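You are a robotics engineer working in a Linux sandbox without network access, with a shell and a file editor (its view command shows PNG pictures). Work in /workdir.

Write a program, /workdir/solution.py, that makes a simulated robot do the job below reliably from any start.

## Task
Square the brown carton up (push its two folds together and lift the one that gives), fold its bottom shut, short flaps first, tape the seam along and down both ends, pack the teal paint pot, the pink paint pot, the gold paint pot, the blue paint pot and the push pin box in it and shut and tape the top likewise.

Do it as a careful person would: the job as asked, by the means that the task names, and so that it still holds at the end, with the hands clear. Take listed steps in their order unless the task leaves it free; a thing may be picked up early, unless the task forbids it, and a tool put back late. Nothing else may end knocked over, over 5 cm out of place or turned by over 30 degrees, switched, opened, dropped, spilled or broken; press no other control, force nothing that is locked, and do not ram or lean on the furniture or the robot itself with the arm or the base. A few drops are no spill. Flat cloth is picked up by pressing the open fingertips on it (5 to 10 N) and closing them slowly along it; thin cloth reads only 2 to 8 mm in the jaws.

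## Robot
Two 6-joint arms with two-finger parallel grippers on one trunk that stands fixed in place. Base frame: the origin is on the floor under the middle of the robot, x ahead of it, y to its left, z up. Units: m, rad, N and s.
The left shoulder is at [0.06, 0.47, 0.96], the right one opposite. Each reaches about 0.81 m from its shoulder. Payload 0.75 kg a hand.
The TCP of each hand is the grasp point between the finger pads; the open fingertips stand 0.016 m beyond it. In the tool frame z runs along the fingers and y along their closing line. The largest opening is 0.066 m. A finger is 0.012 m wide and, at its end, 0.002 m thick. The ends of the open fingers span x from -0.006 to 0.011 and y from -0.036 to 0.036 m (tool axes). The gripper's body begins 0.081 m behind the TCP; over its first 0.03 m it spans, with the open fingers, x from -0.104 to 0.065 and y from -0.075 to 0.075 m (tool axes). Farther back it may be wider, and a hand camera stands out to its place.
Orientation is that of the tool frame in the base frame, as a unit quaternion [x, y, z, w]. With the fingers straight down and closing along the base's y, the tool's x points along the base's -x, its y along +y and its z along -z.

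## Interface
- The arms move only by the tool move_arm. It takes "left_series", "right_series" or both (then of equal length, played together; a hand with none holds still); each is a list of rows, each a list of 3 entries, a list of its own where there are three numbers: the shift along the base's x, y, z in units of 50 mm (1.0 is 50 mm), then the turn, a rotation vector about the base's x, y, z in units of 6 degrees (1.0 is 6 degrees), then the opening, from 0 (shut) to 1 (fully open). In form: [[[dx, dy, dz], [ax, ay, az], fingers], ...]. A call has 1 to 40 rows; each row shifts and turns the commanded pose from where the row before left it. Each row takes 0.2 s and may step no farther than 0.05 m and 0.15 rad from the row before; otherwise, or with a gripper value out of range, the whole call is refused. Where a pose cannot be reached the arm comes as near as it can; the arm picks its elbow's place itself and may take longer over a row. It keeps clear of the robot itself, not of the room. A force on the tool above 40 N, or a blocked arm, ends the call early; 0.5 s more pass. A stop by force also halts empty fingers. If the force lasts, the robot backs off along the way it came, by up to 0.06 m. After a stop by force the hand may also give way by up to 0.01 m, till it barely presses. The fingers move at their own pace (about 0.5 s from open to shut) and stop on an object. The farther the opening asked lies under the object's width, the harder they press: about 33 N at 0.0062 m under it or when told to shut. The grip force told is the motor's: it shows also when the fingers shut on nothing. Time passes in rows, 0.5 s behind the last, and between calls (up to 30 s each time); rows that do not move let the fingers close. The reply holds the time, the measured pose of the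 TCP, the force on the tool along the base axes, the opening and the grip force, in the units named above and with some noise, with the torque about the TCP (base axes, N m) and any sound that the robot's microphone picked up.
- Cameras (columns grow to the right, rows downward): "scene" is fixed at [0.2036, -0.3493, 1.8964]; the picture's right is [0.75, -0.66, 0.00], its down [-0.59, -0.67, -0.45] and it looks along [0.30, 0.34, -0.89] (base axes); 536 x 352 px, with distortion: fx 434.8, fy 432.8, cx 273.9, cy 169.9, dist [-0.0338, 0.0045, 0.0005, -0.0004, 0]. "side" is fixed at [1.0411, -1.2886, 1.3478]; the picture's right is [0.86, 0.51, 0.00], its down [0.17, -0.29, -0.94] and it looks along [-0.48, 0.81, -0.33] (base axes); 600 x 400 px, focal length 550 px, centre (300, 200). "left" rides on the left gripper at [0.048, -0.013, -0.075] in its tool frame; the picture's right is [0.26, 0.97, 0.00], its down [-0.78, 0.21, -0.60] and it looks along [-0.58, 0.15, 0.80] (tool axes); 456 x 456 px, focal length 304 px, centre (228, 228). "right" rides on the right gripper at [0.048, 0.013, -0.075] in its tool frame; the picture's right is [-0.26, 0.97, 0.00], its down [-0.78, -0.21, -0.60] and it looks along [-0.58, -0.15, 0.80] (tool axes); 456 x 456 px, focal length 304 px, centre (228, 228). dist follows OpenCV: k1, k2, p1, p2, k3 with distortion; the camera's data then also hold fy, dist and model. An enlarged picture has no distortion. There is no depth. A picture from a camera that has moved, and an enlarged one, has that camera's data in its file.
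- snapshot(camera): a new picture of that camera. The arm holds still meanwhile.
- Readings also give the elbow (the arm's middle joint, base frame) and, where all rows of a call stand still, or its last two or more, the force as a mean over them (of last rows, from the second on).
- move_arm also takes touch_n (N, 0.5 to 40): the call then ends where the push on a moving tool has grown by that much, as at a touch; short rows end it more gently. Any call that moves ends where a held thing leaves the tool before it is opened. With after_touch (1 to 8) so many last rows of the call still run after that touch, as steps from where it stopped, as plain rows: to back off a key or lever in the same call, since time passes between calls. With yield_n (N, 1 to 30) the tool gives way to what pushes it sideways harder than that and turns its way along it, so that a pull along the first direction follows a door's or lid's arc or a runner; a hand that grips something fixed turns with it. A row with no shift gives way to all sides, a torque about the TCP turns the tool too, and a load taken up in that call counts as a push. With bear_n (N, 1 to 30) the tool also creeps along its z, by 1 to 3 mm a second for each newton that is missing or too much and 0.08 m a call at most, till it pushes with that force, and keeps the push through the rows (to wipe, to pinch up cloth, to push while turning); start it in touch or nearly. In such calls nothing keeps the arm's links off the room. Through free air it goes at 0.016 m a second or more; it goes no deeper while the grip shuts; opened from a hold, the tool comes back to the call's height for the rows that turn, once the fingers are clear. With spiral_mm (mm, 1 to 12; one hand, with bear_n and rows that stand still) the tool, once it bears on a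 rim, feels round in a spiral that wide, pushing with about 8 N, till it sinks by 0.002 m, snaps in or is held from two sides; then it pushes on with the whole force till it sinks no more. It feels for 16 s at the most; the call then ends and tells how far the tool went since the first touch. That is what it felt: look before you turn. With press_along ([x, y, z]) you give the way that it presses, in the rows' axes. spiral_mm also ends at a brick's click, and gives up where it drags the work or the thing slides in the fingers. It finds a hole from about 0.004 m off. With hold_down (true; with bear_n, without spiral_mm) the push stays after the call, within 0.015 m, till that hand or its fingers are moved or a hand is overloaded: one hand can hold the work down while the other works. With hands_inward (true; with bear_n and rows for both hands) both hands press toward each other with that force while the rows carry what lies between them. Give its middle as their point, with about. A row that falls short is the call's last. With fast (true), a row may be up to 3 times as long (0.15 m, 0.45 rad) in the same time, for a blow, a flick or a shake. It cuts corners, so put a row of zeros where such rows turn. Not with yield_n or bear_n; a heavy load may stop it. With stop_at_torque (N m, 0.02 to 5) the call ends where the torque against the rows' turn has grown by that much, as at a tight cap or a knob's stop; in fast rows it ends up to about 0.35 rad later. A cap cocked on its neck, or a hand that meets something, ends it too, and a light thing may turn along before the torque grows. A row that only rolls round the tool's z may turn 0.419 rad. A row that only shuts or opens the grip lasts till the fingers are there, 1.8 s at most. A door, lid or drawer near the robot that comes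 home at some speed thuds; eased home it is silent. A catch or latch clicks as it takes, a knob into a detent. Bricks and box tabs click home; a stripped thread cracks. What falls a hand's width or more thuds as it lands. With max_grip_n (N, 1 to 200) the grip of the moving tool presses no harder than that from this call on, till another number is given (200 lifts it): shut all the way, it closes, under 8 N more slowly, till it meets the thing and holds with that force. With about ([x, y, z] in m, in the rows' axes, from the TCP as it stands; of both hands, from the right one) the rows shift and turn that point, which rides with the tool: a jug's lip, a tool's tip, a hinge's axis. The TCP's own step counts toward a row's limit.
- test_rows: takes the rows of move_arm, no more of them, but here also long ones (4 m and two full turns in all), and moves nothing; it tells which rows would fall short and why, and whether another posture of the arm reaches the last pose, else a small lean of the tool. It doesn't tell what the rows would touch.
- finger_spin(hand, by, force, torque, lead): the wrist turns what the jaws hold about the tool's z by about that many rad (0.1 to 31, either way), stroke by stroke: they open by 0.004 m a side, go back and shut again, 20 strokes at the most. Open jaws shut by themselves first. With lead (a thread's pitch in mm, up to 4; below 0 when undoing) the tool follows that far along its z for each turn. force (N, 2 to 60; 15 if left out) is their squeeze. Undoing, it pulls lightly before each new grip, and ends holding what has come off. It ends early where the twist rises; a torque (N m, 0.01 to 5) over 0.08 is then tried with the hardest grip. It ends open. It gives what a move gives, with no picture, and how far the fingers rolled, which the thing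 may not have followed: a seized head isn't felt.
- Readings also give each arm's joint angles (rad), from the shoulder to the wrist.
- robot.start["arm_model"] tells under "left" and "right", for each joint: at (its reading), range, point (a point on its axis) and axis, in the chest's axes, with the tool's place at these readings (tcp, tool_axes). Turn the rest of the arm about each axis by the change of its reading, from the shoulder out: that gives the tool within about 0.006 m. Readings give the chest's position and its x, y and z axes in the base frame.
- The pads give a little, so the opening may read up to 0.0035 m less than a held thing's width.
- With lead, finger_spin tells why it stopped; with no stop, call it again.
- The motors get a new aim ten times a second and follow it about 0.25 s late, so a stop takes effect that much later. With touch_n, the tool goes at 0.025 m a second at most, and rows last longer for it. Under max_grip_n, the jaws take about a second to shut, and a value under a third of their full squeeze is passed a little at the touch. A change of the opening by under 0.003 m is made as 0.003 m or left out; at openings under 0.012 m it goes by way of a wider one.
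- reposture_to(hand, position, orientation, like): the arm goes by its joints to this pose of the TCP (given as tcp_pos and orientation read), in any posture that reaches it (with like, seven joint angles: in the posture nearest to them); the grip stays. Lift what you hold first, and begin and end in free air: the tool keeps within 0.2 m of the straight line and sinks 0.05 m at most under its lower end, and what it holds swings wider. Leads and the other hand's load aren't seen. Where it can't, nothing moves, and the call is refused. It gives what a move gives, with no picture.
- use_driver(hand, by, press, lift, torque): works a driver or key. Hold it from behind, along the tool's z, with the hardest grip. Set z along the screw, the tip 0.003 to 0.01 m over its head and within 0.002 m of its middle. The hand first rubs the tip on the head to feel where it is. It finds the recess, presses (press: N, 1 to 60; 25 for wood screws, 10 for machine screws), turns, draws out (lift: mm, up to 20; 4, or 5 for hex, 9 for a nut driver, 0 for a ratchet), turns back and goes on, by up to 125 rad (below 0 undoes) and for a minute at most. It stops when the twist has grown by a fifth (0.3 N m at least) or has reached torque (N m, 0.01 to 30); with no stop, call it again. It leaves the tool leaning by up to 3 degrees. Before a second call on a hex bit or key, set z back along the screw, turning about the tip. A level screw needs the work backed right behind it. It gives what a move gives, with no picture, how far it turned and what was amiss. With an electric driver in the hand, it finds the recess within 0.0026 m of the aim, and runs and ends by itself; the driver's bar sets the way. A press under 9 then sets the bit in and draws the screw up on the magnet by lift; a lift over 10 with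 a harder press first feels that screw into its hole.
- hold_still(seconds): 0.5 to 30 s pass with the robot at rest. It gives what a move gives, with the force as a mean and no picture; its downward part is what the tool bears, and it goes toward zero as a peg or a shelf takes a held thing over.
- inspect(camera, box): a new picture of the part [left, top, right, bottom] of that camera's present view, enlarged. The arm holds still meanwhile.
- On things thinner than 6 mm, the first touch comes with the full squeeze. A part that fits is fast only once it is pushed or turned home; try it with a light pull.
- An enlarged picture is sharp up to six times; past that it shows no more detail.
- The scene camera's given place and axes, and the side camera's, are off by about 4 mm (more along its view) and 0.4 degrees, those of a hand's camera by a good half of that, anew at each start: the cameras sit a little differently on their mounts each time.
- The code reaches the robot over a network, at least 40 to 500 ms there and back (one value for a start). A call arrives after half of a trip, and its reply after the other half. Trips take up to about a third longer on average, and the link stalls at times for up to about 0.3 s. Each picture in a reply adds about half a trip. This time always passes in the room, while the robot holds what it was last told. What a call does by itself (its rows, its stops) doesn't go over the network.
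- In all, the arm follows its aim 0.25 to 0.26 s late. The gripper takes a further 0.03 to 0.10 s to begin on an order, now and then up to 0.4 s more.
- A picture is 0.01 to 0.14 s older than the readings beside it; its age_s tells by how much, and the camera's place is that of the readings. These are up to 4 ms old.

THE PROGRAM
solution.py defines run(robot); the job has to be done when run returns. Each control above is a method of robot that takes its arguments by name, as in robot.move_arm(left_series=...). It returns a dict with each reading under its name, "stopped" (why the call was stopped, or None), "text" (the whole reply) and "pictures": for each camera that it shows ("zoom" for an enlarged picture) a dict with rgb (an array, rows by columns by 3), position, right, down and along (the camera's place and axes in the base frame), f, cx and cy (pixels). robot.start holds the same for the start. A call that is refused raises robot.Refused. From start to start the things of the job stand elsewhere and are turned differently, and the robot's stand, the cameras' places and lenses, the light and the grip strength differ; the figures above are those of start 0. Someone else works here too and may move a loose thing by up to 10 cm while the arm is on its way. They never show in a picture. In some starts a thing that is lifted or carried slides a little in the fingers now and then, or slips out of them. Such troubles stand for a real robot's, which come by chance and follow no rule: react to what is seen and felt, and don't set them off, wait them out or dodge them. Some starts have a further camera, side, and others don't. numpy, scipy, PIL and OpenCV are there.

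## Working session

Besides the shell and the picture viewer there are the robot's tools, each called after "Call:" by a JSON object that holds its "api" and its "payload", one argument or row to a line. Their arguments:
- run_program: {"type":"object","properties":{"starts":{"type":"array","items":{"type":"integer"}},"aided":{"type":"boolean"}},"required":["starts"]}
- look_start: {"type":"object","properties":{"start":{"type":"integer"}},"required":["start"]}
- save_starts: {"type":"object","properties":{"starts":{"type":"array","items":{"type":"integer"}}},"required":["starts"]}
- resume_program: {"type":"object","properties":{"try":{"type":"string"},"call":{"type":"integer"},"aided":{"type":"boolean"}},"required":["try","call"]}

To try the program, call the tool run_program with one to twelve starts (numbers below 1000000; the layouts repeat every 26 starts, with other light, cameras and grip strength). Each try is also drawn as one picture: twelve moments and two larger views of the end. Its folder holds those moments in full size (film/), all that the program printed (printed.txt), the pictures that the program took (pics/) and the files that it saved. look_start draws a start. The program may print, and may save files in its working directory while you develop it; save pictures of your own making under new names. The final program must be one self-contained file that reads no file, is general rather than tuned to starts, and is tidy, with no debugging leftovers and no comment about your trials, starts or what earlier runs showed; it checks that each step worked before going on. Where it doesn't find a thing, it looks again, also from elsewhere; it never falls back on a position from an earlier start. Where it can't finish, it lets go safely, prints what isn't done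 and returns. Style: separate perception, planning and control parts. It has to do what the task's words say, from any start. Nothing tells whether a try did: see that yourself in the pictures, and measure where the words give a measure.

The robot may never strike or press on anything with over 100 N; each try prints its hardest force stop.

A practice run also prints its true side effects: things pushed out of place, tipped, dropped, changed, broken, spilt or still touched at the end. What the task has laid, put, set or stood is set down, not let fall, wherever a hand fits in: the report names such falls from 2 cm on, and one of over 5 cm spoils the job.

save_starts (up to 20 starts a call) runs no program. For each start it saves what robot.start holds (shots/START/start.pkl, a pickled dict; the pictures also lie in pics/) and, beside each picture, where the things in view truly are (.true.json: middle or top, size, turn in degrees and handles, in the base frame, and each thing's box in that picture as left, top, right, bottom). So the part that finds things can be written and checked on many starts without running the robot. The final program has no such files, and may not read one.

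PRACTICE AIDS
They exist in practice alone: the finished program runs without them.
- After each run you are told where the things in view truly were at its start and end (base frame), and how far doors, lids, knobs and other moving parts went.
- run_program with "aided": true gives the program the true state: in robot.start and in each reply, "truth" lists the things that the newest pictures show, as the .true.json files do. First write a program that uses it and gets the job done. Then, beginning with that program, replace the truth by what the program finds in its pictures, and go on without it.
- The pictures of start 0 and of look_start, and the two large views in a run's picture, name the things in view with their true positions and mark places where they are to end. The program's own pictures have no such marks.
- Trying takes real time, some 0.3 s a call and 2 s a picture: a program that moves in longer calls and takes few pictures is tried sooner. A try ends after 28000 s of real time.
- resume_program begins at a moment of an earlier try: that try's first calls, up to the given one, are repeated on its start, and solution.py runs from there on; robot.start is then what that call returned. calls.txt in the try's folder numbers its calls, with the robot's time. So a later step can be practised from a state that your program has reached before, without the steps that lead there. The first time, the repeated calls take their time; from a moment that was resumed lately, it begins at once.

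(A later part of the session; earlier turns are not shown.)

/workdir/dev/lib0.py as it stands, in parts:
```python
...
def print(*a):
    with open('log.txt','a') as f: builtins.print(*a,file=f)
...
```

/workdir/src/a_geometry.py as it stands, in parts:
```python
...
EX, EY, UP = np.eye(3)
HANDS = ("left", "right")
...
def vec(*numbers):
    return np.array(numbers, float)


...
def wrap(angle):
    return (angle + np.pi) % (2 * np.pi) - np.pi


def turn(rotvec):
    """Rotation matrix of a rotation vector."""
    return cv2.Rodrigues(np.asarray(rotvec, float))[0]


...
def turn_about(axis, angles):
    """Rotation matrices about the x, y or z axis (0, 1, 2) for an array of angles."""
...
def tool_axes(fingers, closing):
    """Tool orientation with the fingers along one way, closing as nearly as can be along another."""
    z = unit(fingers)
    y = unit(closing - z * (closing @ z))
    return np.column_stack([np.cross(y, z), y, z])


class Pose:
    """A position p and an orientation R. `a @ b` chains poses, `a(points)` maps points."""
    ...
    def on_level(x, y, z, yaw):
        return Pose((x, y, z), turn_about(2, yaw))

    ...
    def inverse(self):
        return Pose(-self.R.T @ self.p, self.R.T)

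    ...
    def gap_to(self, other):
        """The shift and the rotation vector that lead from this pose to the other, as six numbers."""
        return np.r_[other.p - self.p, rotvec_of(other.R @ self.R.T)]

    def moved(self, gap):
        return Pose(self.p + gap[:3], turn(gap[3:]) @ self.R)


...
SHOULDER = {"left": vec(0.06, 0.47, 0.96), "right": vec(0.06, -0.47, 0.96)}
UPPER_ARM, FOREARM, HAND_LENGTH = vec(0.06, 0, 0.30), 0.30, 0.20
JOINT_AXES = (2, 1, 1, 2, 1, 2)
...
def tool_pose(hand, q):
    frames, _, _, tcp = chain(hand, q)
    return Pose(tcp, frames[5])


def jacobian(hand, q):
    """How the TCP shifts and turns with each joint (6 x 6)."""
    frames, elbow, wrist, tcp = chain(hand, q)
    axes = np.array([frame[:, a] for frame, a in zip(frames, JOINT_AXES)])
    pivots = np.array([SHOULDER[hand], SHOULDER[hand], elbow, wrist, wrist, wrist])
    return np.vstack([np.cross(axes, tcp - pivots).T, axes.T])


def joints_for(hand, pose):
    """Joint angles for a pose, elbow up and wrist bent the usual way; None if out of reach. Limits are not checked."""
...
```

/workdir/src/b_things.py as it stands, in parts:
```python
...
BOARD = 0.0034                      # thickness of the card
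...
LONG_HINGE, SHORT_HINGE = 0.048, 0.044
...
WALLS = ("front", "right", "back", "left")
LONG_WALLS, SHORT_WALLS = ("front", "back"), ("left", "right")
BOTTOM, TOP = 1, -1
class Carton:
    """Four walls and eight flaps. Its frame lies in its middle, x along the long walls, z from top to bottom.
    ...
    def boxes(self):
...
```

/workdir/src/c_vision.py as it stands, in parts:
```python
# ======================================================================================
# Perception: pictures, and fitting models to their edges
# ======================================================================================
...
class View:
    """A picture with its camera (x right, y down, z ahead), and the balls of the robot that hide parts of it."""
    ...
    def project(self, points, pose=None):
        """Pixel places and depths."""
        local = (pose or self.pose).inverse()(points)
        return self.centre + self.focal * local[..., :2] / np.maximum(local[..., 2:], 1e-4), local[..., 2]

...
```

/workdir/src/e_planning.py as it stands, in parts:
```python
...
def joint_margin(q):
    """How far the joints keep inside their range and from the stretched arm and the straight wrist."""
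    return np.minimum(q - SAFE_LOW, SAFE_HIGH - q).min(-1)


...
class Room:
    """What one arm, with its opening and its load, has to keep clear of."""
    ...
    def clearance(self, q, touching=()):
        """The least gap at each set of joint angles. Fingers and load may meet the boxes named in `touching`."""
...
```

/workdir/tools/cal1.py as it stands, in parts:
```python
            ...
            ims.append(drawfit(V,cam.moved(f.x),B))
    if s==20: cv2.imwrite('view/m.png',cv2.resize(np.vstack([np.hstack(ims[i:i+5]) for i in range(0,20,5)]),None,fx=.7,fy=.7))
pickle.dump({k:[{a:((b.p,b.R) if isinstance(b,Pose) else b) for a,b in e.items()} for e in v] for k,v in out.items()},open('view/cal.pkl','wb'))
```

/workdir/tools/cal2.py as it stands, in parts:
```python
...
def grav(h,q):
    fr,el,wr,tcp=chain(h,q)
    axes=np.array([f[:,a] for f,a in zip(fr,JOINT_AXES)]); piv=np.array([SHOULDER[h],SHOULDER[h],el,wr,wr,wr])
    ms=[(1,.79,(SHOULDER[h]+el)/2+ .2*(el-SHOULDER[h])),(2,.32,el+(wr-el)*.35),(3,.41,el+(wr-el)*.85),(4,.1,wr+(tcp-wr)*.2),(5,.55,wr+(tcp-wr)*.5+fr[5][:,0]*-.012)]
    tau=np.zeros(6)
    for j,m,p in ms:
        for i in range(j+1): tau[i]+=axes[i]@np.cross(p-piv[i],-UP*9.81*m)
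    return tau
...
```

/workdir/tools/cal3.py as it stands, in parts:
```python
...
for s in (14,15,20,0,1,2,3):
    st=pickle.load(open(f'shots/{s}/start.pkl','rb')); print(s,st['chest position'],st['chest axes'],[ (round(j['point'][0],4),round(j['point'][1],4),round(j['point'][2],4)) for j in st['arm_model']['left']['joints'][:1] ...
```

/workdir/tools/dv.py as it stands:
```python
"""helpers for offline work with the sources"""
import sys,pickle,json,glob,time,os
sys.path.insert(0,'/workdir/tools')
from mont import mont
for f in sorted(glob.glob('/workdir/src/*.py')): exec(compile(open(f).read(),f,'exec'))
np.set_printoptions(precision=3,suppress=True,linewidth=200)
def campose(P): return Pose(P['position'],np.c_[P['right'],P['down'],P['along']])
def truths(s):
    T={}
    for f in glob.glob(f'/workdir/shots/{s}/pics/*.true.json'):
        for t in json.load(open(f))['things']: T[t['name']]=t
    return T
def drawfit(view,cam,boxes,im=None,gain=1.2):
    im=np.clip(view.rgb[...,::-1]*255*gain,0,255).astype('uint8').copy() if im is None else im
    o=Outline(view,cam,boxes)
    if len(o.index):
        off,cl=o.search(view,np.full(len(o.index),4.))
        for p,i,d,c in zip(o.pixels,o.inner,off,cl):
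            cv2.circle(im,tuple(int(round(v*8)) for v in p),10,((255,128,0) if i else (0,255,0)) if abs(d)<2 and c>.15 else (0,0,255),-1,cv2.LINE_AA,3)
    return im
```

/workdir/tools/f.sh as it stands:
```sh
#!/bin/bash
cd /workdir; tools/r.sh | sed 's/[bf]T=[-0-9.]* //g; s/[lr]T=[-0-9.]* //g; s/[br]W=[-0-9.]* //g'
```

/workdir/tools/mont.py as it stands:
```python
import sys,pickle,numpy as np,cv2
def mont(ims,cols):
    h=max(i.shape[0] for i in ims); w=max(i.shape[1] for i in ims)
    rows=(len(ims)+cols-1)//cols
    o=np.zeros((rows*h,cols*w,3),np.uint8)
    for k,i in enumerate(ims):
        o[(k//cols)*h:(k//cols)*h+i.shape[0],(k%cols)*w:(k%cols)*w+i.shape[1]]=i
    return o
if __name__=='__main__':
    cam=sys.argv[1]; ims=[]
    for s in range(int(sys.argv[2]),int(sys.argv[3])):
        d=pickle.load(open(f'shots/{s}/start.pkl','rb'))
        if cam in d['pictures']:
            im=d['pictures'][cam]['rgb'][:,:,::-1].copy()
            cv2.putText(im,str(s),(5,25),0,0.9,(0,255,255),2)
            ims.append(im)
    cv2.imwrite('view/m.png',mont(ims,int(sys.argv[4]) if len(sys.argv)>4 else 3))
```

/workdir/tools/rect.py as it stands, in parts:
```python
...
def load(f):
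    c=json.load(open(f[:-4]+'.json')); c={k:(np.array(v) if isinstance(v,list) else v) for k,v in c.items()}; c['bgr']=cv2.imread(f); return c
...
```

```bash
cd /workdir; cat > tools/cal4.py <<'EOF'
exec(open('/workdir/tools/dv.py').read())
from scipy.optimize import least_squares
D=pickle.load(open('view/cal.pkl','rb'))
SP={'off':[.03]*6,'mount':[.0025]*3+[.005]*3,'shift':[.004]*3,'tilt':[.006]*2,'len':[.003]*2,'lat':[.003]*2,'scale':[.01]*6,'harm':[.006]*12,'twist':[.005]*5}
def pred(h,e,x,idx):
    g=lambda k:x[idx[k]] if k in idx else np.zeros(len(SP[k]))
    q=e['q']+g('off')+g('scale')*(e['q']-vec(0,0,1.5,0,1.4,0))+g('harm')[:6]*np.sin(e['q'])+g('harm')[6:]*np.cos(e['q'])
    T=Pose(SHOULDER[h]+g('shift'),turn(np.r_[g('tilt'),0]))
    links=[0,0,UPPER_ARM+vec(0,g('lat')[0],g('len')[0]),vec(0,g('lat')[1],FOREARM+g('len')[1]),0,0]
    tw=np.r_[0,g('twist')]
    for i,a in enumerate(JOINT_AXES): T=T@Pose(np.zeros(3)+links[i],turn_about(0,tw[i])@turn_about(a,q[i]))
    T=T@Pose((0,0,HAND_LENGTH))
    M=(tool_pose(h,e['q']).inverse()@Pose(*e['cam'])).moved(g('mount'))
    return T,T@M
def fit(h,E,use):
    idx={};k=0
    for u in use: idx[u]=slice(k,k+len(SP[u]));k+=len(SP[u])
    sp=np.concatenate([SP[u] for u in use])
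    Ls=[np.linalg.cholesky(e['K']+np.diag(np.array([.012]*3+[.05]*3)**-2.)*.01).T for e in E]
    def res(x): return np.concatenate([L@pred(h,e,x,idx)[1].gap_to(Pose(*e['true'])) for e,L in zip(E,Ls)]+[x/sp])
    return least_squares(res,np.zeros(len(sp)),x_scale=sp,loss='soft_l1',f_scale=2),idx
if __name__=='__main__':
 for extra in ([],['shift'],['tilt'],['len'],['lat'],['len','lat'],['scale'],['harm'],['twist'],['shift','tilt'],['shift','len'],['shift','len','lat','twist','tilt']):
    c=[];xs=[]
    for key,E in D.items():
        r,idx=fit(key[1],[e for e in E if e['share']>.85],['off','mount']+extra); c.append(round(r.cost)); xs.append((r.x[12:]*1e3).round(1))
    print(extra,c,sum(c), xs if len(xs[0])<=4 else '')
EOF
python tools/cal4.py
```

```text
[] [41, 26, 45, 179, 27, 58] 376 [array([], dtype=float64), array([], dtype=float64), array([], dtype=float64), array([], dtype=float64), array([], dtype=float64), array([], dtype=float64)]
['shift'] [34, 20, 30, 42, 26, 37] 189 [array([ 4.1,  2.6, -0.9]), array([-3.2,  2.5, -1.4]), array([ 0.4,  5.1, -2.9]), array([-8.2, -2. , -3.6]), array([-0.1,  0.6, -0.7]), array([ 4. , -0.2, -1.3])]
['tilt'] [32, 25, 34, 131, 25, 46] 293 [array([-4.9,  3. ]), array([-0.9, -1.1]), array([-2.7, 11. ]), array([-12.1,  10.9]), array([-1.8,  2.6]), array([ 6.7, -2.1])]
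['len'] [41, 24, 36, 80, 26, 41] 248 [array([0. , 0.2]), array([-0.5,  0.3]), array([-2.2, -1.5]), array([-4.6, -2.1]), array([-0.6,  0. ]), array([1.5, 1.3])]
['lat'] [34, 22, 37, 179, 26, 58] 356 [array([0.6, 0.6]), array([0.4, 0.4]), array([1.1, 1.1]), array([0.2, 0.2]), array([0.2, 0.2]), array([-0.1, -0.1])]
['len', 'lat'] [34, 22, 33, 80, 25, 40] 234 [array([0.1, 0.3, 0.6, 0.6]), array([-0.3,  0.1,  0.4,  0.4]), array([-1.8, -1. ,  0.7,  0.7]), array([-4.6, -2.1,  0. ,  0. ]), array([-0.6,  0.1,  0.2,  0.2]), array([ 1.4,  1.4, -0.1, -0.1])]
['scale'] [39, 24, 40, 98, 27, 34] 262 
['harm'] [37, 22, 34, 85, 26, 32] 236 
['twist'] [33, 21, 36, 170, 25, 50] 335 
['shift', 'tilt'] [30, 20, 25, 35, 24, 29] 163 
['shift', 'len'] [34, 20, 29, 40, 26, 37] 186 
['shift', 'len', 'lat', 'twist', 'tilt'] [24, 17, 23, 30, 22, 24] 140 
```

```bash
cd /workdir; cat > tools/cal5.py <<'EOF'
__name__='x'
exec(open('/workdir/tools/cal2.py').read())
for key,E in D.items():
    e=np.array([x['q']-x['g'] for x in E]); d=np.array([x['d'] for x in E]); g=np.array([grav(key[1],x['q']) for x in E])
    # remove the constant pose offset of the command
    s=''
    for j in range(6):
        A=np.c_[np.ones(len(e)),d[:,j],g[:,j]-g[:,j].mean()*(j in(1,2))]
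        c=np.linalg.lstsq(A,e[:,j],rcond=None)[0]
        s+=f' | {c[0]*1e3:5.1f} {c[1]*1e3:5.1f} {c[2]*1e3:5.1f} ({(e[:,j]-A@c).std()*1e3:.1f})'
    print(key,s)
E=D[20,'right']
for x in E[:12]: print(((x['q']-x['g'])*1e3).round(0),x['d'],grav('right',x['q']).round(2), (tool_pose('right',x['g']).gap_to(x['T'] if isinstance(x['T'],Pose) else Pose(*x['T']))*1e3).round(0))
EOF
python tools/cal5.py
```

```text
(20, 'left')  |  -3.1  -3.5   0.0 (6.7) |   6.6  -8.4   2.4 (11.8) |   1.9  -7.3  11.6 (21.7) |   3.3 -11.2  46.7 (34.3) |   6.9   2.3  46.7 (27.0) | -11.8   9.4 -313.5 (34.5)
(20, 'right')  |   1.0  -9.1   0.0 (7.2) |  18.3 -11.8  11.6 (15.2) | -31.2   6.4  -4.0 (27.5) | -11.1  -5.6  68.1 (23.7) |  26.5   8.9  44.6 (27.5) |   3.4  14.0  89.8 (35.7)
(14, 'left')  |  -1.3  -4.1   0.0 (6.3) |   7.9  -6.6   2.5 (11.0) |  -3.1  -6.2   8.7 (21.2) |   2.6 -12.7  44.9 (36.4) |  10.0   2.4  42.6 (27.1) | -12.4   8.7 -383.0 (39.1)
(14, 'right')  |   2.0  -9.4   0.0 (8.3) |  18.8 -11.7  11.5 (16.3) | -30.9   7.2   2.1 (30.7) | -10.4  -6.2  66.1 (25.1) |  26.3  10.1  41.0 (29.5) |   2.8  16.2  44.8 (34.2)
(15, 'left')  |  -1.7  -3.5   0.0 (7.5) |   7.5  -8.1   3.1 (13.2) |  -9.2  -5.0  14.3 (23.5) |   3.2 -16.3  58.7 (48.3) |  10.9  -1.7  65.5 (29.8) | -14.6  14.3 -264.6 (51.4)
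(15, 'right')  |   3.1  -8.4   0.0 (7.8) |   9.1 -11.4  10.7 (15.1) | -21.9   4.9  -3.4 (25.0) | -13.1  -3.9  78.2 (26.9) |  25.1   9.6  48.7 (31.1) |   5.1  14.6  40.7 (35.8)
[-10.   8. -22.  26.  17. -30.] [ 1.  1. -1. -1.  1. -1.] [ 0.    7.72  2.94  0.41 -0.21 -0.01] [  1.  -2.  -1. -20.  31. -16.]
[ 12.  27. -26.   6.  37. -11.] [-1. -1.  1. -1. -1. -1.] [ 0.    5.01  2.9   0.37 -0.15  0.05] [ -2.   1.  -2. -29. -14. -12.]
[ 24.  -3. -19. -79.  -3.  90.] [-1. -1.  1.  1. -1.  1.] [ 0.    2.65  3.37 -0.16  0.2   0.03] [ -1.   2.   3. -22.   1. -10.]
[-19.   1. -17.  48.  28. -48.] [ 1.  1. -1. -1.  1. -1.] [ 0.    4.17  3.34  0.13  0.19 -0.03] [ -0.  -4.   1. -11.  36.  -4.]
[  1.  30. -47.   9.  62.  -3.] [-1.  1. -1.  1.  1. -1.] [ 0.    5.77  3.38 -0.07  0.11 -0.01] [ -2.   1.  -0. -20.  40.   4.]
[ -9.  40. -51.  27.  58. -30.] [ 1. -1.  1. -1. -1.  1.] [ 0.    5.62  3.35  0.09  0.14 -0.01] [  2.   1.  -5. -36.  41.  -4.]
[  9.  -7.   7. -17.  -0.  16.] [-1.  1. -1.  1.  1.  1.] [ 0.    6.02  3.34 -0.2   0.1   0.02] [ -4.  -0.   0. -16.  -3.  -2.]
[ -1.   2.  -6. -10.  12.  -1.] [ 1. -1.  1. -1. -1.  1.] [0.   3.63 3.21 0.25 0.14 0.02] [  3.  -1.   2.  -8. -10.  -3.]
[  4.  24. -37.  -7.  59.  20.] [-1.  1. -1.  1.  1. -1.] [ 0.    6.75  3.14 -0.32 -0.06 -0.01] [ -4.   1.   0. -12.  45.  13.]
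[  7.  34. -33. -37.  47.  30.] [ 1. -1.  1. -1. -1.  1.] [ 0.    5.93  3.37 -0.11  0.13 -0.01] [  0.  -2.  -9. -53.  29.  -3.]
[-4.  1.  1.  4.  4.  1.] [ 1.  1. -1. -1.  1. -1.] [ 0.    7.03  3.3   0.24  0.03 -0.01] [ 1. -2. -1. -2.  4. -6.]
[ 10.   8.  -7. -24.  -4.  24.] [-1. -1.  1.  1. -1.  1.] [ 0.    5.18  3.26 -0.18  0.14  0.03] [ -0.   2.  -3. -19.  -0.  -3.]
```

```bash
cd /workdir; cat > tools/cal5.py <<'EOF'
__name__='x'
exec(open('/workdir/tools/cal2.py').read())
for key,E in D.items():
    h=key[1]
    d=np.array([x['d'] for x in E]); g=np.array([grav(h,x['q']) for x in E])
    def errs(x):
        return np.array([wrap(e['q']-joints_for(h,(lambda T:Pose(T.p+x[:3],T.R@turn(x[3:6])))(tool_pose(h,e['g'])))) for e in E])
    def res(x): return (errs(x)+d*x[6:12]-g*np.r_[0,x[12:17]]).ravel()
    r=least_squares(res,np.zeros(17),loss='soft_l1',f_scale=.005)
    print(key,(r.x*1e3).round(1),(res(r.x).reshape(-1,6).std(0)*1e3).round(1))
    if key==(20,'right'):
        for e,dd,gg in zip(errs(r.x),d,g): print((e*1e3).round(0),dd,gg.round(2))
EOF
python tools/cal5.py
```

```text
Traceback (most recent call last):
  File "/workdir/tools/cal5.py", line 9, in <module>
    r=least_squares(res,np.zeros(17),loss='soft_l1',f_scale=.005)
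  File "/workdir/tools/cal5.py", line 8, in res
    def res(x): return (errs(x)+d*x[6:12]-g*np.r_[0,x[12:17]]).ravel()
                        ~~~~^^^
  File "/workdir/tools/cal5.py", line 7, in errs
    return np.array([wrap(e['q']-joints_for(h,(lambda T:Pose(T.p+x[:3],T.R@turn(x[3:6])))(tool_pose(h,e['g'])))) for e in E])
                          ~~~~~~^~~~~~~~~~~~~~~~~~~~~~~~~~~~~~~~~~~~~~~~~~~~~~~~~~~~~~~~~~~~~~~~~~~~~~~~~~~~~~~
TypeError: unsupported operand type(s) for -: 'float' and 'NoneType'
```

```bash
cd /workdir; sed -i 's/h=key\[1\]$/h=key[1]; E=[e for e in E if e["g"][2]>.75]/' tools/cal5.py; python tools/cal5.py
```

```text
Traceback (most recent call last):
  File "/workdir/tools/cal5.py", line 9, in <module>
    r=least_squares(res,np.zeros(17),loss='soft_l1',f_scale=.005)
  File "/workdir/tools/cal5.py", line 8, in res
    def res(x): return (errs(x)+d*x[6:12]-g*np.r_[0,x[12:17]]).ravel()
                        ~~~~^^^
  File "/workdir/tools/cal5.py", line 7, in errs
    return np.array([wrap(e['q']-joints_for(h,(lambda T:Pose(T.p+x[:3],T.R@turn(x[3:6])))(tool_pose(h,e['g'])))) for e in E])
                          ~~~~~~^~~~~~~~~~~~~~~~~~~~~~~~~~~~~~~~~~~~~~~~~~~~~~~~~~~~~~~~~~~~~~~~~~~~~~~~~~~~~~~
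TypeError: unsupported operand type(s) for -: 'float' and 'NoneType'
```

```bash
cd /workdir; cat > tools/cal5.py <<'EOF'
__name__='x'
exec(open('/workdir/tools/cal2.py').read())
for key,E in D.items():
    h=key[1]
    A=[];b=[]
    for e in E:
        T=tool_pose(h,e['g']); Ji=np.linalg.inv(jacobian(h,e['g'])); M=np.eye(6); M[3:,3:]=T.R
        A.append(np.c_[Ji@M,-np.diag(e['d']),np.diag(grav(h,e['q']))[:,1:5]]); b.append(e['q']-e['g'])
    A=np.array(A);b=np.array(b); x=np.linalg.lstsq(A.reshape(-1,16),b.ravel(),rcond=None)[0]
    print(key,(x*1e3).round(1),((b-A@x).std(0)*1e3).round(1))
    if key==(20,'right'):
        for e,r in zip(E,b-A[:,:,:6]@x[:6]): print((r*1e3).round(0),e['d'],grav(h,e['q']).round(2))
EOF
python tools/cal5.py
```

```text
(20, 'left') [ -2.1   1.2   7.4  16.7 -14.2  -1.6   4.7  11.9   6.7   1.6   0.9   6.    4.    0.4  22.7  23.8] [2.4 4.  6.  4.5 4.4 4.7]
(20, 'right') [  2.4   2.   10.2 -16.4 -14.4  -0.3   4.5  10.5   6.1   2.9   1.7   6.1   2.8   4.2   9.2  -2.5] [2.8 3.  5.  4.1 3.2 4.7]
[-1. 10. 20. 14. -5.  8.] [ 1.  1. -1. -1.  1. -1.] [ 0.    7.72  2.94  0.41 -0.21 -0.01]
[11. 28.  3.  3.  1. 11.] [-1. -1.  1. -1. -1. -1.] [ 0.    5.01  2.9   0.37 -0.15  0.05]
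[ 7. 10.  7. -9.  3.  4.] [-1. -1.  1.  1. -1.  1.] [ 0.    2.65  3.37 -0.16  0.2   0.03]
[-3.  3. 23.  2. -3.  8.] [ 1.  1. -1. -1.  1. -1.] [ 0.    4.17  3.34  0.13  0.19 -0.03]
[ 6.  5. 25. -1. -5.  4.] [-1.  1. -1.  1.  1. -1.] [ 0.    5.77  3.38 -0.07  0.11 -0.01]
[-3. 27.  8.  4. -3. -1.] [ 1. -1.  1. -1. -1.  1.] [ 0.    5.62  3.35  0.09  0.14 -0.01]
[ 5.  4. 26. -5. -3. -6.] [-1.  1. -1.  1.  1.  1.] [ 0.    6.02  3.34 -0.2   0.1   0.02]
[-1. 16.  7. -1.  2.  3.] [ 1. -1.  1. -1. -1.  1.] [0.   3.63 3.21 0.25 0.14 0.02]
[ 5.  9. 20. -5.  0. -0.] [-1.  1. -1.  1.  1. -1.] [ 0.    6.75  3.14 -0.32 -0.06 -0.01]
[-2. 24. 20. -1.  2. -7.] [ 1. -1.  1. -1. -1.  1.] [ 0.    5.93  3.37 -0.11  0.13 -0.01]
[-2. 10. 21.  7. -1. 12.] [ 1.  1. -1. -1.  1. -1.] [ 0.    7.03  3.3   0.24  0.03 -0.01]
[ 3. 22. 10. -2. -4. -9.] [-1. -1.  1.  1. -1.  1.] [ 0.    5.18  3.26 -0.18  0.14  0.03]
[-3. 10. 19.  6. -1. 10.] [ 1.  1. -1. -1.  1. -1.] [ 0.    7.62  3.22  0.28 -0.03  0.02]
[  5.  22.   6.   7.  -4. -10.] [-1. -1.  1.  1. -1.  1.] [0.   4.39 3.26 0.09 0.29 0.03]
[-6. 12. 15.  8. -2.  2.] [ 1.  1. -1. -1.  1. -1.] [ 0.    6.84  2.87  0.41 -0.21  0.05]
[ 3. 35. 11. -5.  2.  2.] [-1. -1. -1.  1.  1. -1.] [ 0.    7.02  3.29 -0.15  0.04 -0.02]
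[-8.  8. 20. 10. -3. -7.] [ 1.  1. -1. -1.  1.  1.] [ 0.    7.93  3.16  0.23 -0.01 -0.02]
[-4. 36.  3.  3.  2. 10.] [ 1. -1.  1. -1. -1. -1.] [ 0.    7.28  3.19  0.31 -0.06  0.01]
[ 7. 30.  7. -4.  0. -5.] [-1. -1.  1.  1. -1.  1.] [ 0.    6.54  3.27  0.18  0.05 -0.02]
[-2. 20.  5. -1.  3.  2.] [ 1.  1. -1. -1.  1. -1.] [ 0.    8.28  3.13  0.22 -0.04 -0.  ]
[  2.  29.   8.  -3.  -4. -14.] [-1. -1.  1.  1. -1.  1.] [ 0.    6.24  2.74 -0.36 -0.19 -0.01]
[-5. 19.  0. -1.  5.  6.] [ 1. -1.  1. -1. -1. -1.] [ 0.    2.81  3.32 -0.15  0.25  0.04]
[ -7.   3.  29.   8. -10.  -4.] [ 1.  1. -1. -1.  1.  1.] [ 0.    6.37  3.33  0.2   0.07 -0.01]
[ 7.  8. 24.  2. -3.  8.] [-1.  1. -1. -1.  1. -1.] [ 0.    6.85  3.27  0.13  0.04 -0.01]
[ -3.  16.   5. -10.   9.  -4.] [-1. -1.  1.  1. -1.  1.] [ 0.    2.78  2.67 -0.04 -0.33  0.05]
[-6.  9. 21.  6. -1.  5.] [ 1.  1. -1. -1.  1. -1.] [0.   6.82 3.26 0.22 0.01 0.  ]
[ 6. 25. -3. -5. -1. -7.] [-1. -1.  1.  1. -1.  1.] [ 0.    4.38  2.03 -0.3  -0.38 -0.05]
[-10.  23.  18.  13.   4. -19.] [ 1. -1. -1. -1. -1.  1.] [ 0.    4.24  3.31 -0.08  0.25 -0.01]
[ 8.  1.  9. -6. -4.  6.] [-1.  1.  1.  1.  1. -1.] [ 0.    4.52  3.1  -0.21  0.07 -0.  ]
[-1. 14. 14.  6. -2.  3.] [ 1.  1. -1. -1.  1. -1.] [ 0.    8.36  3.05  0.4  -0.16  0.  ]
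(14, 'left') [  0.    0.2   7.7  17.9 -14.8  -1.6   4.5  10.4   6.7   2.6   1.5   7.1   3.2   2.3  14.8   8. ] [2.4 4.5 6.4 4.  3.2 4.7]
(14, 'right') [  2.1   2.4   9.8 -18.8 -12.9  -0.7   4.6  11.1   7.4   4.6   1.7   3.1   2.7   4.4   9.    0.3] [2.9 4.1 8.9 3.8 5.3 6.2]
(15, 'left') [ -0.6  -0.1  10.2  15.6 -21.   -0.4   4.   11.5   6.4   1.6   1.8   8.7   3.7   1.8  16.1   5.9] [2.9 5.  7.9 4.1 3.8 5.9]
(15, 'right') [ -0.7  -0.7  11.1 -20.3 -14.4  -1.9   5.6  11.1   4.6   1.3  -0.5   4.5   3.7   1.5  14.    7.7] [2.  3.6 6.3 3.2 4.6 4. ]
```

```bash
cd /workdir; for r in 038 039 040; do echo "## $r"; sed 's/[bf]T=[-0-9.]* //g; s/[lr]T=[-0-9.]* //g; s/[br]W=[-0-9.]* //g' runs/${r}_*/log.txt | grep -E "ANG|STOP" | cut -c1-150 | head -24; done
```

```text
## 038
   ANG bB=-1.2 fB=-0.3 lB=75.4 lW=87.3 rB=72.0 [0.375, 0.003, 0.906] 2.0
   ANG bB=-1.2 fB=-0.6 lB=77.2 lW=87.3 rB=73.4 [0.375, 0.003, 0.906] 2.0
   ANG bB=-1.2 fB=-0.6 lB=78.8 lW=87.3 rB=75.0 [0.375, 0.002, 0.906] 2.0
   ANG bB=-1.2 fB=-0.7 lB=81.1 lW=87.3 rB=77.0 [0.375, 0.001, 0.906] 2.0
   ANG bB=-1.2 fB=-0.7 lB=84.3 lW=87.4 rB=80.0 [0.376, 0.001, 0.906] 2.0
   ANG bB=-1.2 fB=-0.7 lB=85.8 lW=87.4 rB=81.5 [0.376, 0.001, 0.906] 2.0
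   ANG bB=-1.2 fB=-0.7 lB=88.9 lW=87.4 rB=84.6 [0.376, 0.0, 0.906] 2.0
   ANG bB=-1.3 fB=-0.7 lB=103.9 lW=87.5 rB=98.8 [0.377, 0.002, 0.909] 2.0
   ANG bB=-1.3 fB=5.7 lB=105.5 lW=87.4 rB=101.5 [0.38, 0.009, 0.91] 2.0
   ANG bB=-1.3 fB=5.2 lB=108.2 lW=88.6 rB=105.5 [0.384, 0.021, 0.916] -1.0
   ANG bB=-1.3 fB=1.6 lB=110.1 lW=89.5 rB=108.3 [0.387, 0.036, 0.919] -4.0
## 039
   ANG bB=-1.3 fB=1.6 lB=104.6 lW=87.4 rB=100.6 [0.38, 0.008, 0.907] 1.0
   ANG bB=-1.3 fB=17.9 lB=105.0 lW=88.0 rB=101.3 [0.381, 0.008, 0.907] 3.0
   ANG bB=-1.3 fB=36.6 lB=105.7 lW=88.0 rB=102.2 [0.38, 0.006, 0.908] 3.0
   ANG bB=-1.3 fB=55.8 lB=106.6 lW=88.6 rB=103.2 [0.379, 0.004, 0.91] 4.0
   ANG bB=-1.3 fB=56.2 lB=88.6 lW=88.2 rB=86.3 [0.378, 0.003, 0.91] 4.0
## 040
   ANG bB=7.5 fB=60.1 lB=88.7 lW=88.1 rB=86.7 [0.382, -0.003, 0.908] 2.0
   ANG bB=12.5 fB=60.8 lB=88.8 lW=88.1 rB=86.8 [0.387, -0.016, 0.906] -4.0
   ANG bB=12.9 fB=61.8 lB=88.8 lW=88.1 rB=86.9 [0.389, -0.026, 0.906] -10.0
   ANG bB=6.5 fB=62.6 lB=88.8 lW=88.1 rB=87.0 [0.389, -0.038, 0.907] -16.0
   ANG bB=1.6 fB=62.8 lB=88.9 lW=88.1 rB=87.0 [0.389, -0.04, 0.907] -17.0
   ANG bB=1.6 fB=77.9 lB=89.3 lW=88.1 rB=88.5 [0.388, -0.041, 0.907] -17.0
   ANG bB=1.4 fB=46.0 lB=86.0 lW=90.5 rB=87.1 [0.342, -0.057, 0.906] -37.0
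   ANG bB=1.4 fB=45.8 lB=86.0 lW=90.5 rB=87.1 [0.342, -0.057, 0.906] -37.0
```

```bash
cd /workdir; cat > tools/pack1.py <<'EOF'
exec(open('/workdir/tools/dv.py').read())
def upright(x,y,yaw,flaps={}):
    f={(w,BOTTOM):rad(90) for w in WALLS}; f.update({(w,TOP):0. for w in WALLS}); f.update(flaps)
    return Carton(Pose.on_level(x,y,.74+LONG_HINGE+BOARD/2,yaw)@Pose(R=turn_about(0,np.pi)),rad(90),f)
for name,fl in (('none',{}),('long',{(w,TOP):rad(-40) for w in LONG_WALLS}),('all',{(w,TOP):rad(-40) for w in WALLS})):
  C=upright(.41,-.045,rad(-35),fl); B=[b for b in C.boxes() if not(isinstance(b.name,tuple) and b.name[1]==BOTTOM)]
  F=Pose.on_level(.41,-.045,.747,rad(-35))
  for h in HANDS:
    room=Room(h,.057,B); print(name,h)
    for w in (.045,.03,.015,0,-.015,-.03,-.045):
        row=''
        for l in np.arange(-.075,.076,.025):
            qs=[];ks=[]
            for az in range(0,360,15):
                for tilt in (-30,-20,-10,0,10,20,30,40):
                    R=turn_about(2,rad(az))@turn_about(1,rad(tilt))@tool_axes(-UP,EY)
                    p=F((l,w,.004+.04-.014))-R[:,2]*.014
                    q=joints_for(h,Pose(p,R))
                    if q is not None and joint_margin(q)>0: qs.append(q);ks.append((az,tilt))
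            if qs: c=room.clearance(np.array(qs)); k=c.argmax(); row+=f'{c[k]*1e3:4.0f}({ks[k][0]:3d},{ks[k][1]:3d})'
            else: row+='      -      '
        print('  ',row)
EOF
python tools/pack1.py
```

```text
none left
    -12(105, 40) -10( 45,-30)  -3( 45,-10)  -2( 15,-30) -12(  0,-20)  -5(180, 40) -13(105, 40)
    -10(135,-10) -11(150, 10)  -7( 60,  0)  -2(  0,-30)  -2(  0,-30)  -9(330,-30)  -9(330,-30)
    -11(180,-10) -11( 45,-20)  -4( 60,  0)  -5( 15,-20)  -7(345,-30)  -7(345,-30)  -9(135, 40)
     -6(150,-10)  -5(150,  0)  -6(330,-10)  -6(330,-10)  -7(330,-20)  -9(330,-30) -10(150, 40)
    -11(180,-10) -10(210,-20)  -8(225,-20)  -4(270,-20)  -4(270,-20) -11(300,-30)  -7(135, 40)
    -10(150,-10) -11(135, 10) -10(270,-30)  -2(270,-30)  -2(270,-30)  -2(270,-30)  -3(120, 40)
    -12(195, 40) -10(240,-30)  -4(240,-30)  -1(240,-30)  -2(255,-30)  -8(105, 30) -13(105, 40)
none right
     -8(285, 30)  -2( 90,-30)   1( 60,-10)   1( 60,-10)   0( 45,-10)  -2( 15,-30)  -4(180, 40)
     -2(105,-30)  -2( 90,-30)  -2( 90,-30)  -2( 90,-30)  -2(  0,-30)  -2(  0,-30)  -2(  0,-30)
     -6(300, 20)  -4( 90,-20)  -4( 90,-20)  -2( 30,-20)  -2( 30,-20)  -5( 15,-20)  -7(165, 20)
     -6(150,-10)  -5(150,  0)  -5(330,  0)  -6(150,-10)  -5(150,  0)  -5(330,  0)  -6(330,-10)
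     -7(345, 20)  -5(195,-20)  -4(225,  0)  -4(270,-20)  -4(270,-20)  -4(270,-20)  -6(120, 20)
     -2(180,-30)  -2(180,-30)  -2(180,-30)  -2(180,-30)  -2(285,-30)  -2(285,-30)  -2(285,-30)
     -4(  0, 40)  -2(195,-30)  -2(195,-30)   1(240,-10)   1(240,-10)  -2(270,-30)  -8(105, 30)
long left
    -12( 60, 10) -10( 45,-30)  -3( 45,-10)  -0( 15,-20)  -4(  0,-30)  -4(  0,-30) -11(165, 40)
     -5(135,-10)  -7(150, 10)   1(240,  0)   8( 15,-20)  11(  0,-30)   1(345,-30)   0(165, 40)
      3(150,-10)  -1(  0, 10)   6( 15,  0)  13(  0,-10)  12(345,-20)   6(345,-30)   2(330,-30)
      5(150,-10)   6(  0, 10)   2(225,-10)  15(315,-10)  12(330,-20)   5(330,-30)   1(315,-30)
      5(150,-10)  -2(135,  0)   2(225,-10)  19(270,-10)  14(300,-20)   7(315,-30)   6(135, 30)
     -7(150,-10)  -7(135, 10)   6(225,-20)  13(255,-20)  17(270,-20)  10(285,-30)  -2(120, 40)
    -12(195,-20)  -8( 30, 20)  -2(240,-20)  13(255,-20)  14(255,-30)  -0(285,-30) -13(105, 40)
long right
     -0(105,-30)   8( 90,-30)  14( 75,-30)  23( 60,-20)  14( 30,-30)   7( 15,-30)  -3(180, 40)
      3(300, 30)  10(105,-30)  17( 90,-20)  13( 75,-20)  15( 30,-20)  11(  0,-30)   1(165, 40)
      6(315, 30)   8(300, 10)  14(120,-20)  19( 15,-10)  14( 15,-20)   7(165, 10)   5(330,-10)
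      5(150,-10)   8(300, 10)  16(300,  0)  17(195,  0)  16(120,  0)   8(120, 10)   5(330,-10)
      5(150,-10)   7(345, 10)  14(195,-20)  19(195,-10)  14(300,-20)   8(120, 10)   6(135, 30)
      1(345, 40)  11(180,-30)  15(210,-20)  13(255,-20)  17(270,-20)  10(285,-30)   3(120, 30)
     -3(  0, 40)   7(195,-30)   9(210,-20)  23(240,-20)  11(255,-20)   8(270,-30)  -0(285,-30)
all left
    -12(270, 10)   4(240, 10)   9( 30,-20)   7( 15,-30)  -4(  0,-30)  -4(  0,-30) -11(165, 40)
     -4(300, 10)   8( 90,-10)  13( 30,-10)  14( 15,-20)  11(  0,-30)   1(345,-30)   1(165, 40)
      6(315, 10)   6(105,  0)  17( 30,-10)  14( 15,-20)  12(345,-20)   6(345,-30)   2(330,-30)
     10(330, 10)  14(315,  0)  14(315,-10)  17(330,-10)  12(330,-20)  10(315,-20)   1(315,-30)
      7(330, 10)  12(195,-10)  19(225,-10)  22(270,-10)  14(300,-20)   7(315,-30)   7(315,-30)
     -4(165,-10)  11(210,-20)  12(225,-20)  17(270,-20)  17(270,-20)  10(285,-30)  -2(120, 40)
     -6(195,-20)   9(210,-20)  19(240,-20)  14(255,-30)  14(255,-30)  -0(285,-30) -13(105, 40)
all right
     -0(105,-30)  12( 75,-30)  23( 60,-20)  23( 60,-20)  20( 45,-20)  14( 30,-30)  -0( 15,-30)
      7(105,-30)  16( 90,-20)  17( 90,-20)  17( 90,-20)  17( 30,-20)  14( 15,-20)   9(  0,-30)
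      9(120,-20)  15(105,-10)  22( 90,-10)  23( 30,-10)  23( 30,-10)  14( 15,-20)  12(345,-20)
     12(150,-20)  17(150,-10)  19( 15,  0)  19( 15,  0)  19( 15,  0)  17(330,-10)  12(330,-20)
     12(165,-20)  14(195,-20)  23(210,-10)  23(210,-10)  22(270,-10)  15(285,-10)   9(300,-20)
      9(180,-30)  14(195,-20)  17(210,-20)  17(270,-20)  17(270,-20)  16(270,-20)   7(285,-30)
     -0(195,-30)   9(210,-20)  11(255,-20)  23(240,-20)  23(240,-20)   9(270,-30)  -0(285,-30)
```

```bash
cd /workdir; python - <<'EOF'
exec(open('/workdir/tools/dv.py').read())
ims=[]
for s in range(32):
    st=pickle.load(open(f'shots/{s}/start.pkl','rb')); P=st['pictures']['scene']
    if s<14 or s in(20,27): 
        im=P['rgb'][...,::-1].copy(); im=cv2.resize(im,(480,320)); cv2.putText(im,str(s),(4,18),0,.6,(0,255,255),2); ims.append(im)
    if s<16: print(s,np.round(P['position'],2),np.round(P['along'],2),P['rgb'].shape,round(P['f']),'side' in st['pictures'],st['pictures']['left']['rgb'].shape,round(st['pictures']['left']['f']))
cv2.imwrite('view/m.png',mont(ims,4))
EOF
```

```text
0 [ 0.2  -0.35  1.9 ] [ 0.3   0.34 -0.89] (352, 536, 3) 435 True (456, 456, 3) 304
1 [ 0.06 -0.31  2.24] [ 0.36  0.24 -0.9 ] (352, 536, 3) 470 True (456, 456, 3) 304
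2 [0.3  0.02 1.8 ] [ 0.22 -0.03 -0.98] (352, 536, 3) 320 True (456, 456, 3) 304
3 [0.11 0.12 2.13] [ 0.27 -0.06 -0.96] (352, 536, 3) 470 True (456, 456, 3) 304
4 [-0.   -0.02  2.11] [ 0.38  0.   -0.92] (352, 536, 3) 470 True (456, 456, 3) 304
5 [ 0.12 -0.13  1.92] [ 0.36  0.1  -0.93] (352, 536, 3) 470 True (456, 456, 3) 304
6 [ 0.63 -0.2   1.93] [-0.05  0.19 -0.98] (352, 536, 3) 325 True (456, 456, 3) 304
7 [ 0.14 -0.11  1.91] [ 0.25  0.03 -0.97] (352, 536, 3) 421 True (456, 456, 3) 304
8 [ 0.11 -0.27  1.88] [ 0.31  0.17 -0.94] (352, 536, 3) 389 True (456, 456, 3) 304
9 [ 0.06 -0.26  2.1 ] [ 0.33  0.21 -0.92] (352, 536, 3) 470 True (456, 456, 3) 304
10 [ 0.25 -0.03  1.81] [ 0.18 -0.02 -0.98] (352, 536, 3) 354 True (456, 456, 3) 304
11 [0.24 0.07 1.76] [ 0.24 -0.06 -0.97] (352, 536, 3) 398 True (456, 456, 3) 304
12 [ 0.11 -0.24  1.92] [ 0.31  0.02 -0.95] (352, 536, 3) 360 True (456, 456, 3) 304
13 [-0.02 -0.04  2.1 ] [ 0.33 -0.04 -0.94] (352, 536, 3) 470 True (456, 456, 3) 304
14 [0.25 0.15 1.79] [ 0.27 -0.18 -0.95] (352, 536, 3) 358 True (456, 456, 3) 304
15 [0.11 0.32 2.08] [ 0.31 -0.27 -0.91] (352, 536, 3) 470 True (456, 456, 3) 304
```

View /workdir/view/m.png

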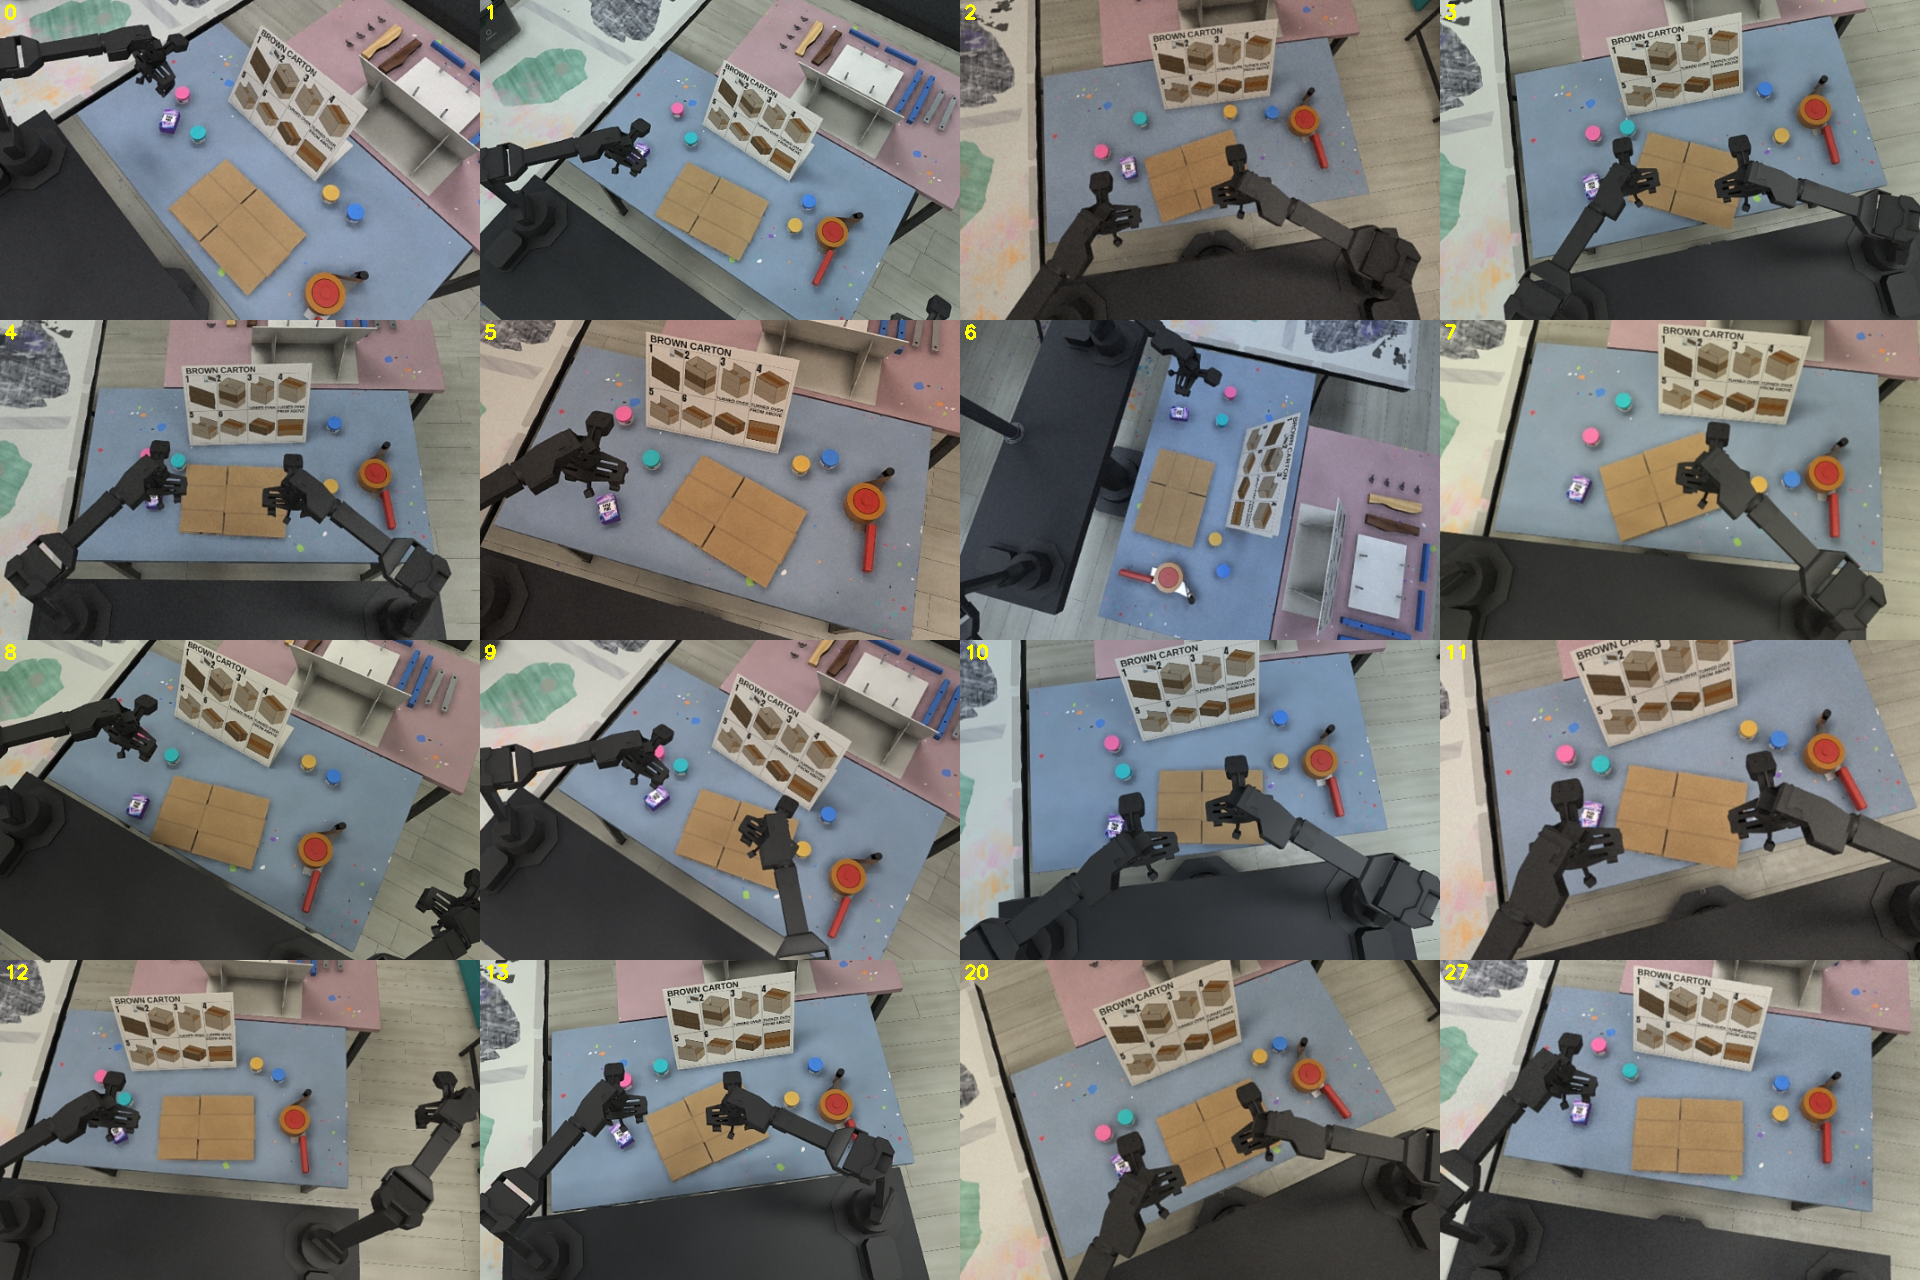

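```bash
cd /workdir; python - <<'EOF'
exec(open('/workdir/tools/dv.py').read())
for s in (0,6,8):
    for n,t in truths(s).items():
        if 'carton' not in n.lower() or 'leaf' in n or 'card' in n:
            if 'pot' not in n and 'pin' not in n: print(s,{k:v for k,v in t.items() if k!='box'})
t,D=pickle.load(open('runs/067_start15/calib.pkl','rb'))
T=truths(15); ims=[]
for name,r,n in (('teal paint pot',.045,2),('gold paint pot',.045,2),('push pin box',.06,2),('red tape gun',.17,3)):
    c=np.array(T[name]['centre']); L=[]
    for h,P,*_ in D[1:]:
        V=View(P,campose(P)); px,d=V.project(c); k=r*304/d
        if d>0 and px[1]<240 and min(px)>k*.7 and max(px)<456-k*.7: L.append((d,P,px,k))
    for d,P,px,k in sorted(L,key=lambda x:x[0])[:n]:
        M=np.array([[160/k,0,160-px[0]*160/k],[0,160/k,160-px[1]*160/k]]); ims.append(cv2.warpAffine(P['rgb'][...,::-1],M,(320,320),flags=cv2.INTER_CUBIC))
cv2.imwrite('view/m.png',mont(ims,5))
EOF
ls runs/066_start20/pics | head -30
```

```text
0 {'name': 'red tape gun', 'centre': [0.432, -0.408, 0.769], 'size': [0.307, 0.125, 0.058], 'yaw': 11.0, 'tilt': 0, 'foot_top_z': [0.74, 0.798], 'handles': [[0.344, -0.443, 0.769]]}
0 {'name': 'carton leaflet', 'centre': [0.788, 0.076, 0.873], 'size': [0.42, 0.193, 0.265], 'yaw': -88.0, 'tilt': 0, 'foot_top_z': [0.74, 1.005]}
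6 {'name': 'red tape gun', 'centre': [0.499, -0.398, 0.769], 'size': [0.307, 0.125, 0.058], 'yaw': 0.0, 'tilt': 0, 'foot_top_z': [0.74, 0.798], 'handles': [[0.406, -0.415, 0.769]]}
6 {'name': 'carton leaflet', 'centre': [0.801, 0.055, 0.873], 'size': [0.42, 0.193, 0.265], 'yaw': -90.0, 'tilt': 0, 'foot_top_z': [0.74, 1.005]}
8 {'name': 'red tape gun', 'centre': [0.381, -0.377, 0.769], 'size': [0.307, 0.125, 0.058], 'yaw': 8.0, 'tilt': 0, 'foot_top_z': [0.74, 0.798], 'handles': [[0.291, -0.407, 0.769]]}
8 {'name': 'carton leaflet', 'centre': [0.724, 0.112, 0.873], 'size': [0.42, 0.193, 0.265], 'yaw': -93.0, 'tilt': 0, 'foot_top_z': [0.74, 1.005]}
301_zoom.json
301_zoom.png
302_scene.json
302_scene.png
304_zoom.json
304_zoom.png
309_zoom.json
309_zoom.png
314_zoom.json
314_zoom.png
316_zoom.json
316_zoom.png
318_zoom.json
318_zoom.png
320_zoom.json
320_zoom.png
322_zoom.json
322_zoom.png
324_zoom.json
324_zoom.png
329_zoom.json
329_zoom.png
330_zoom.json
330_zoom.pngTraceback (most recent call last):
  File "<stdin>", line 9, in <module>
KeyError: 'red tape gun'
```

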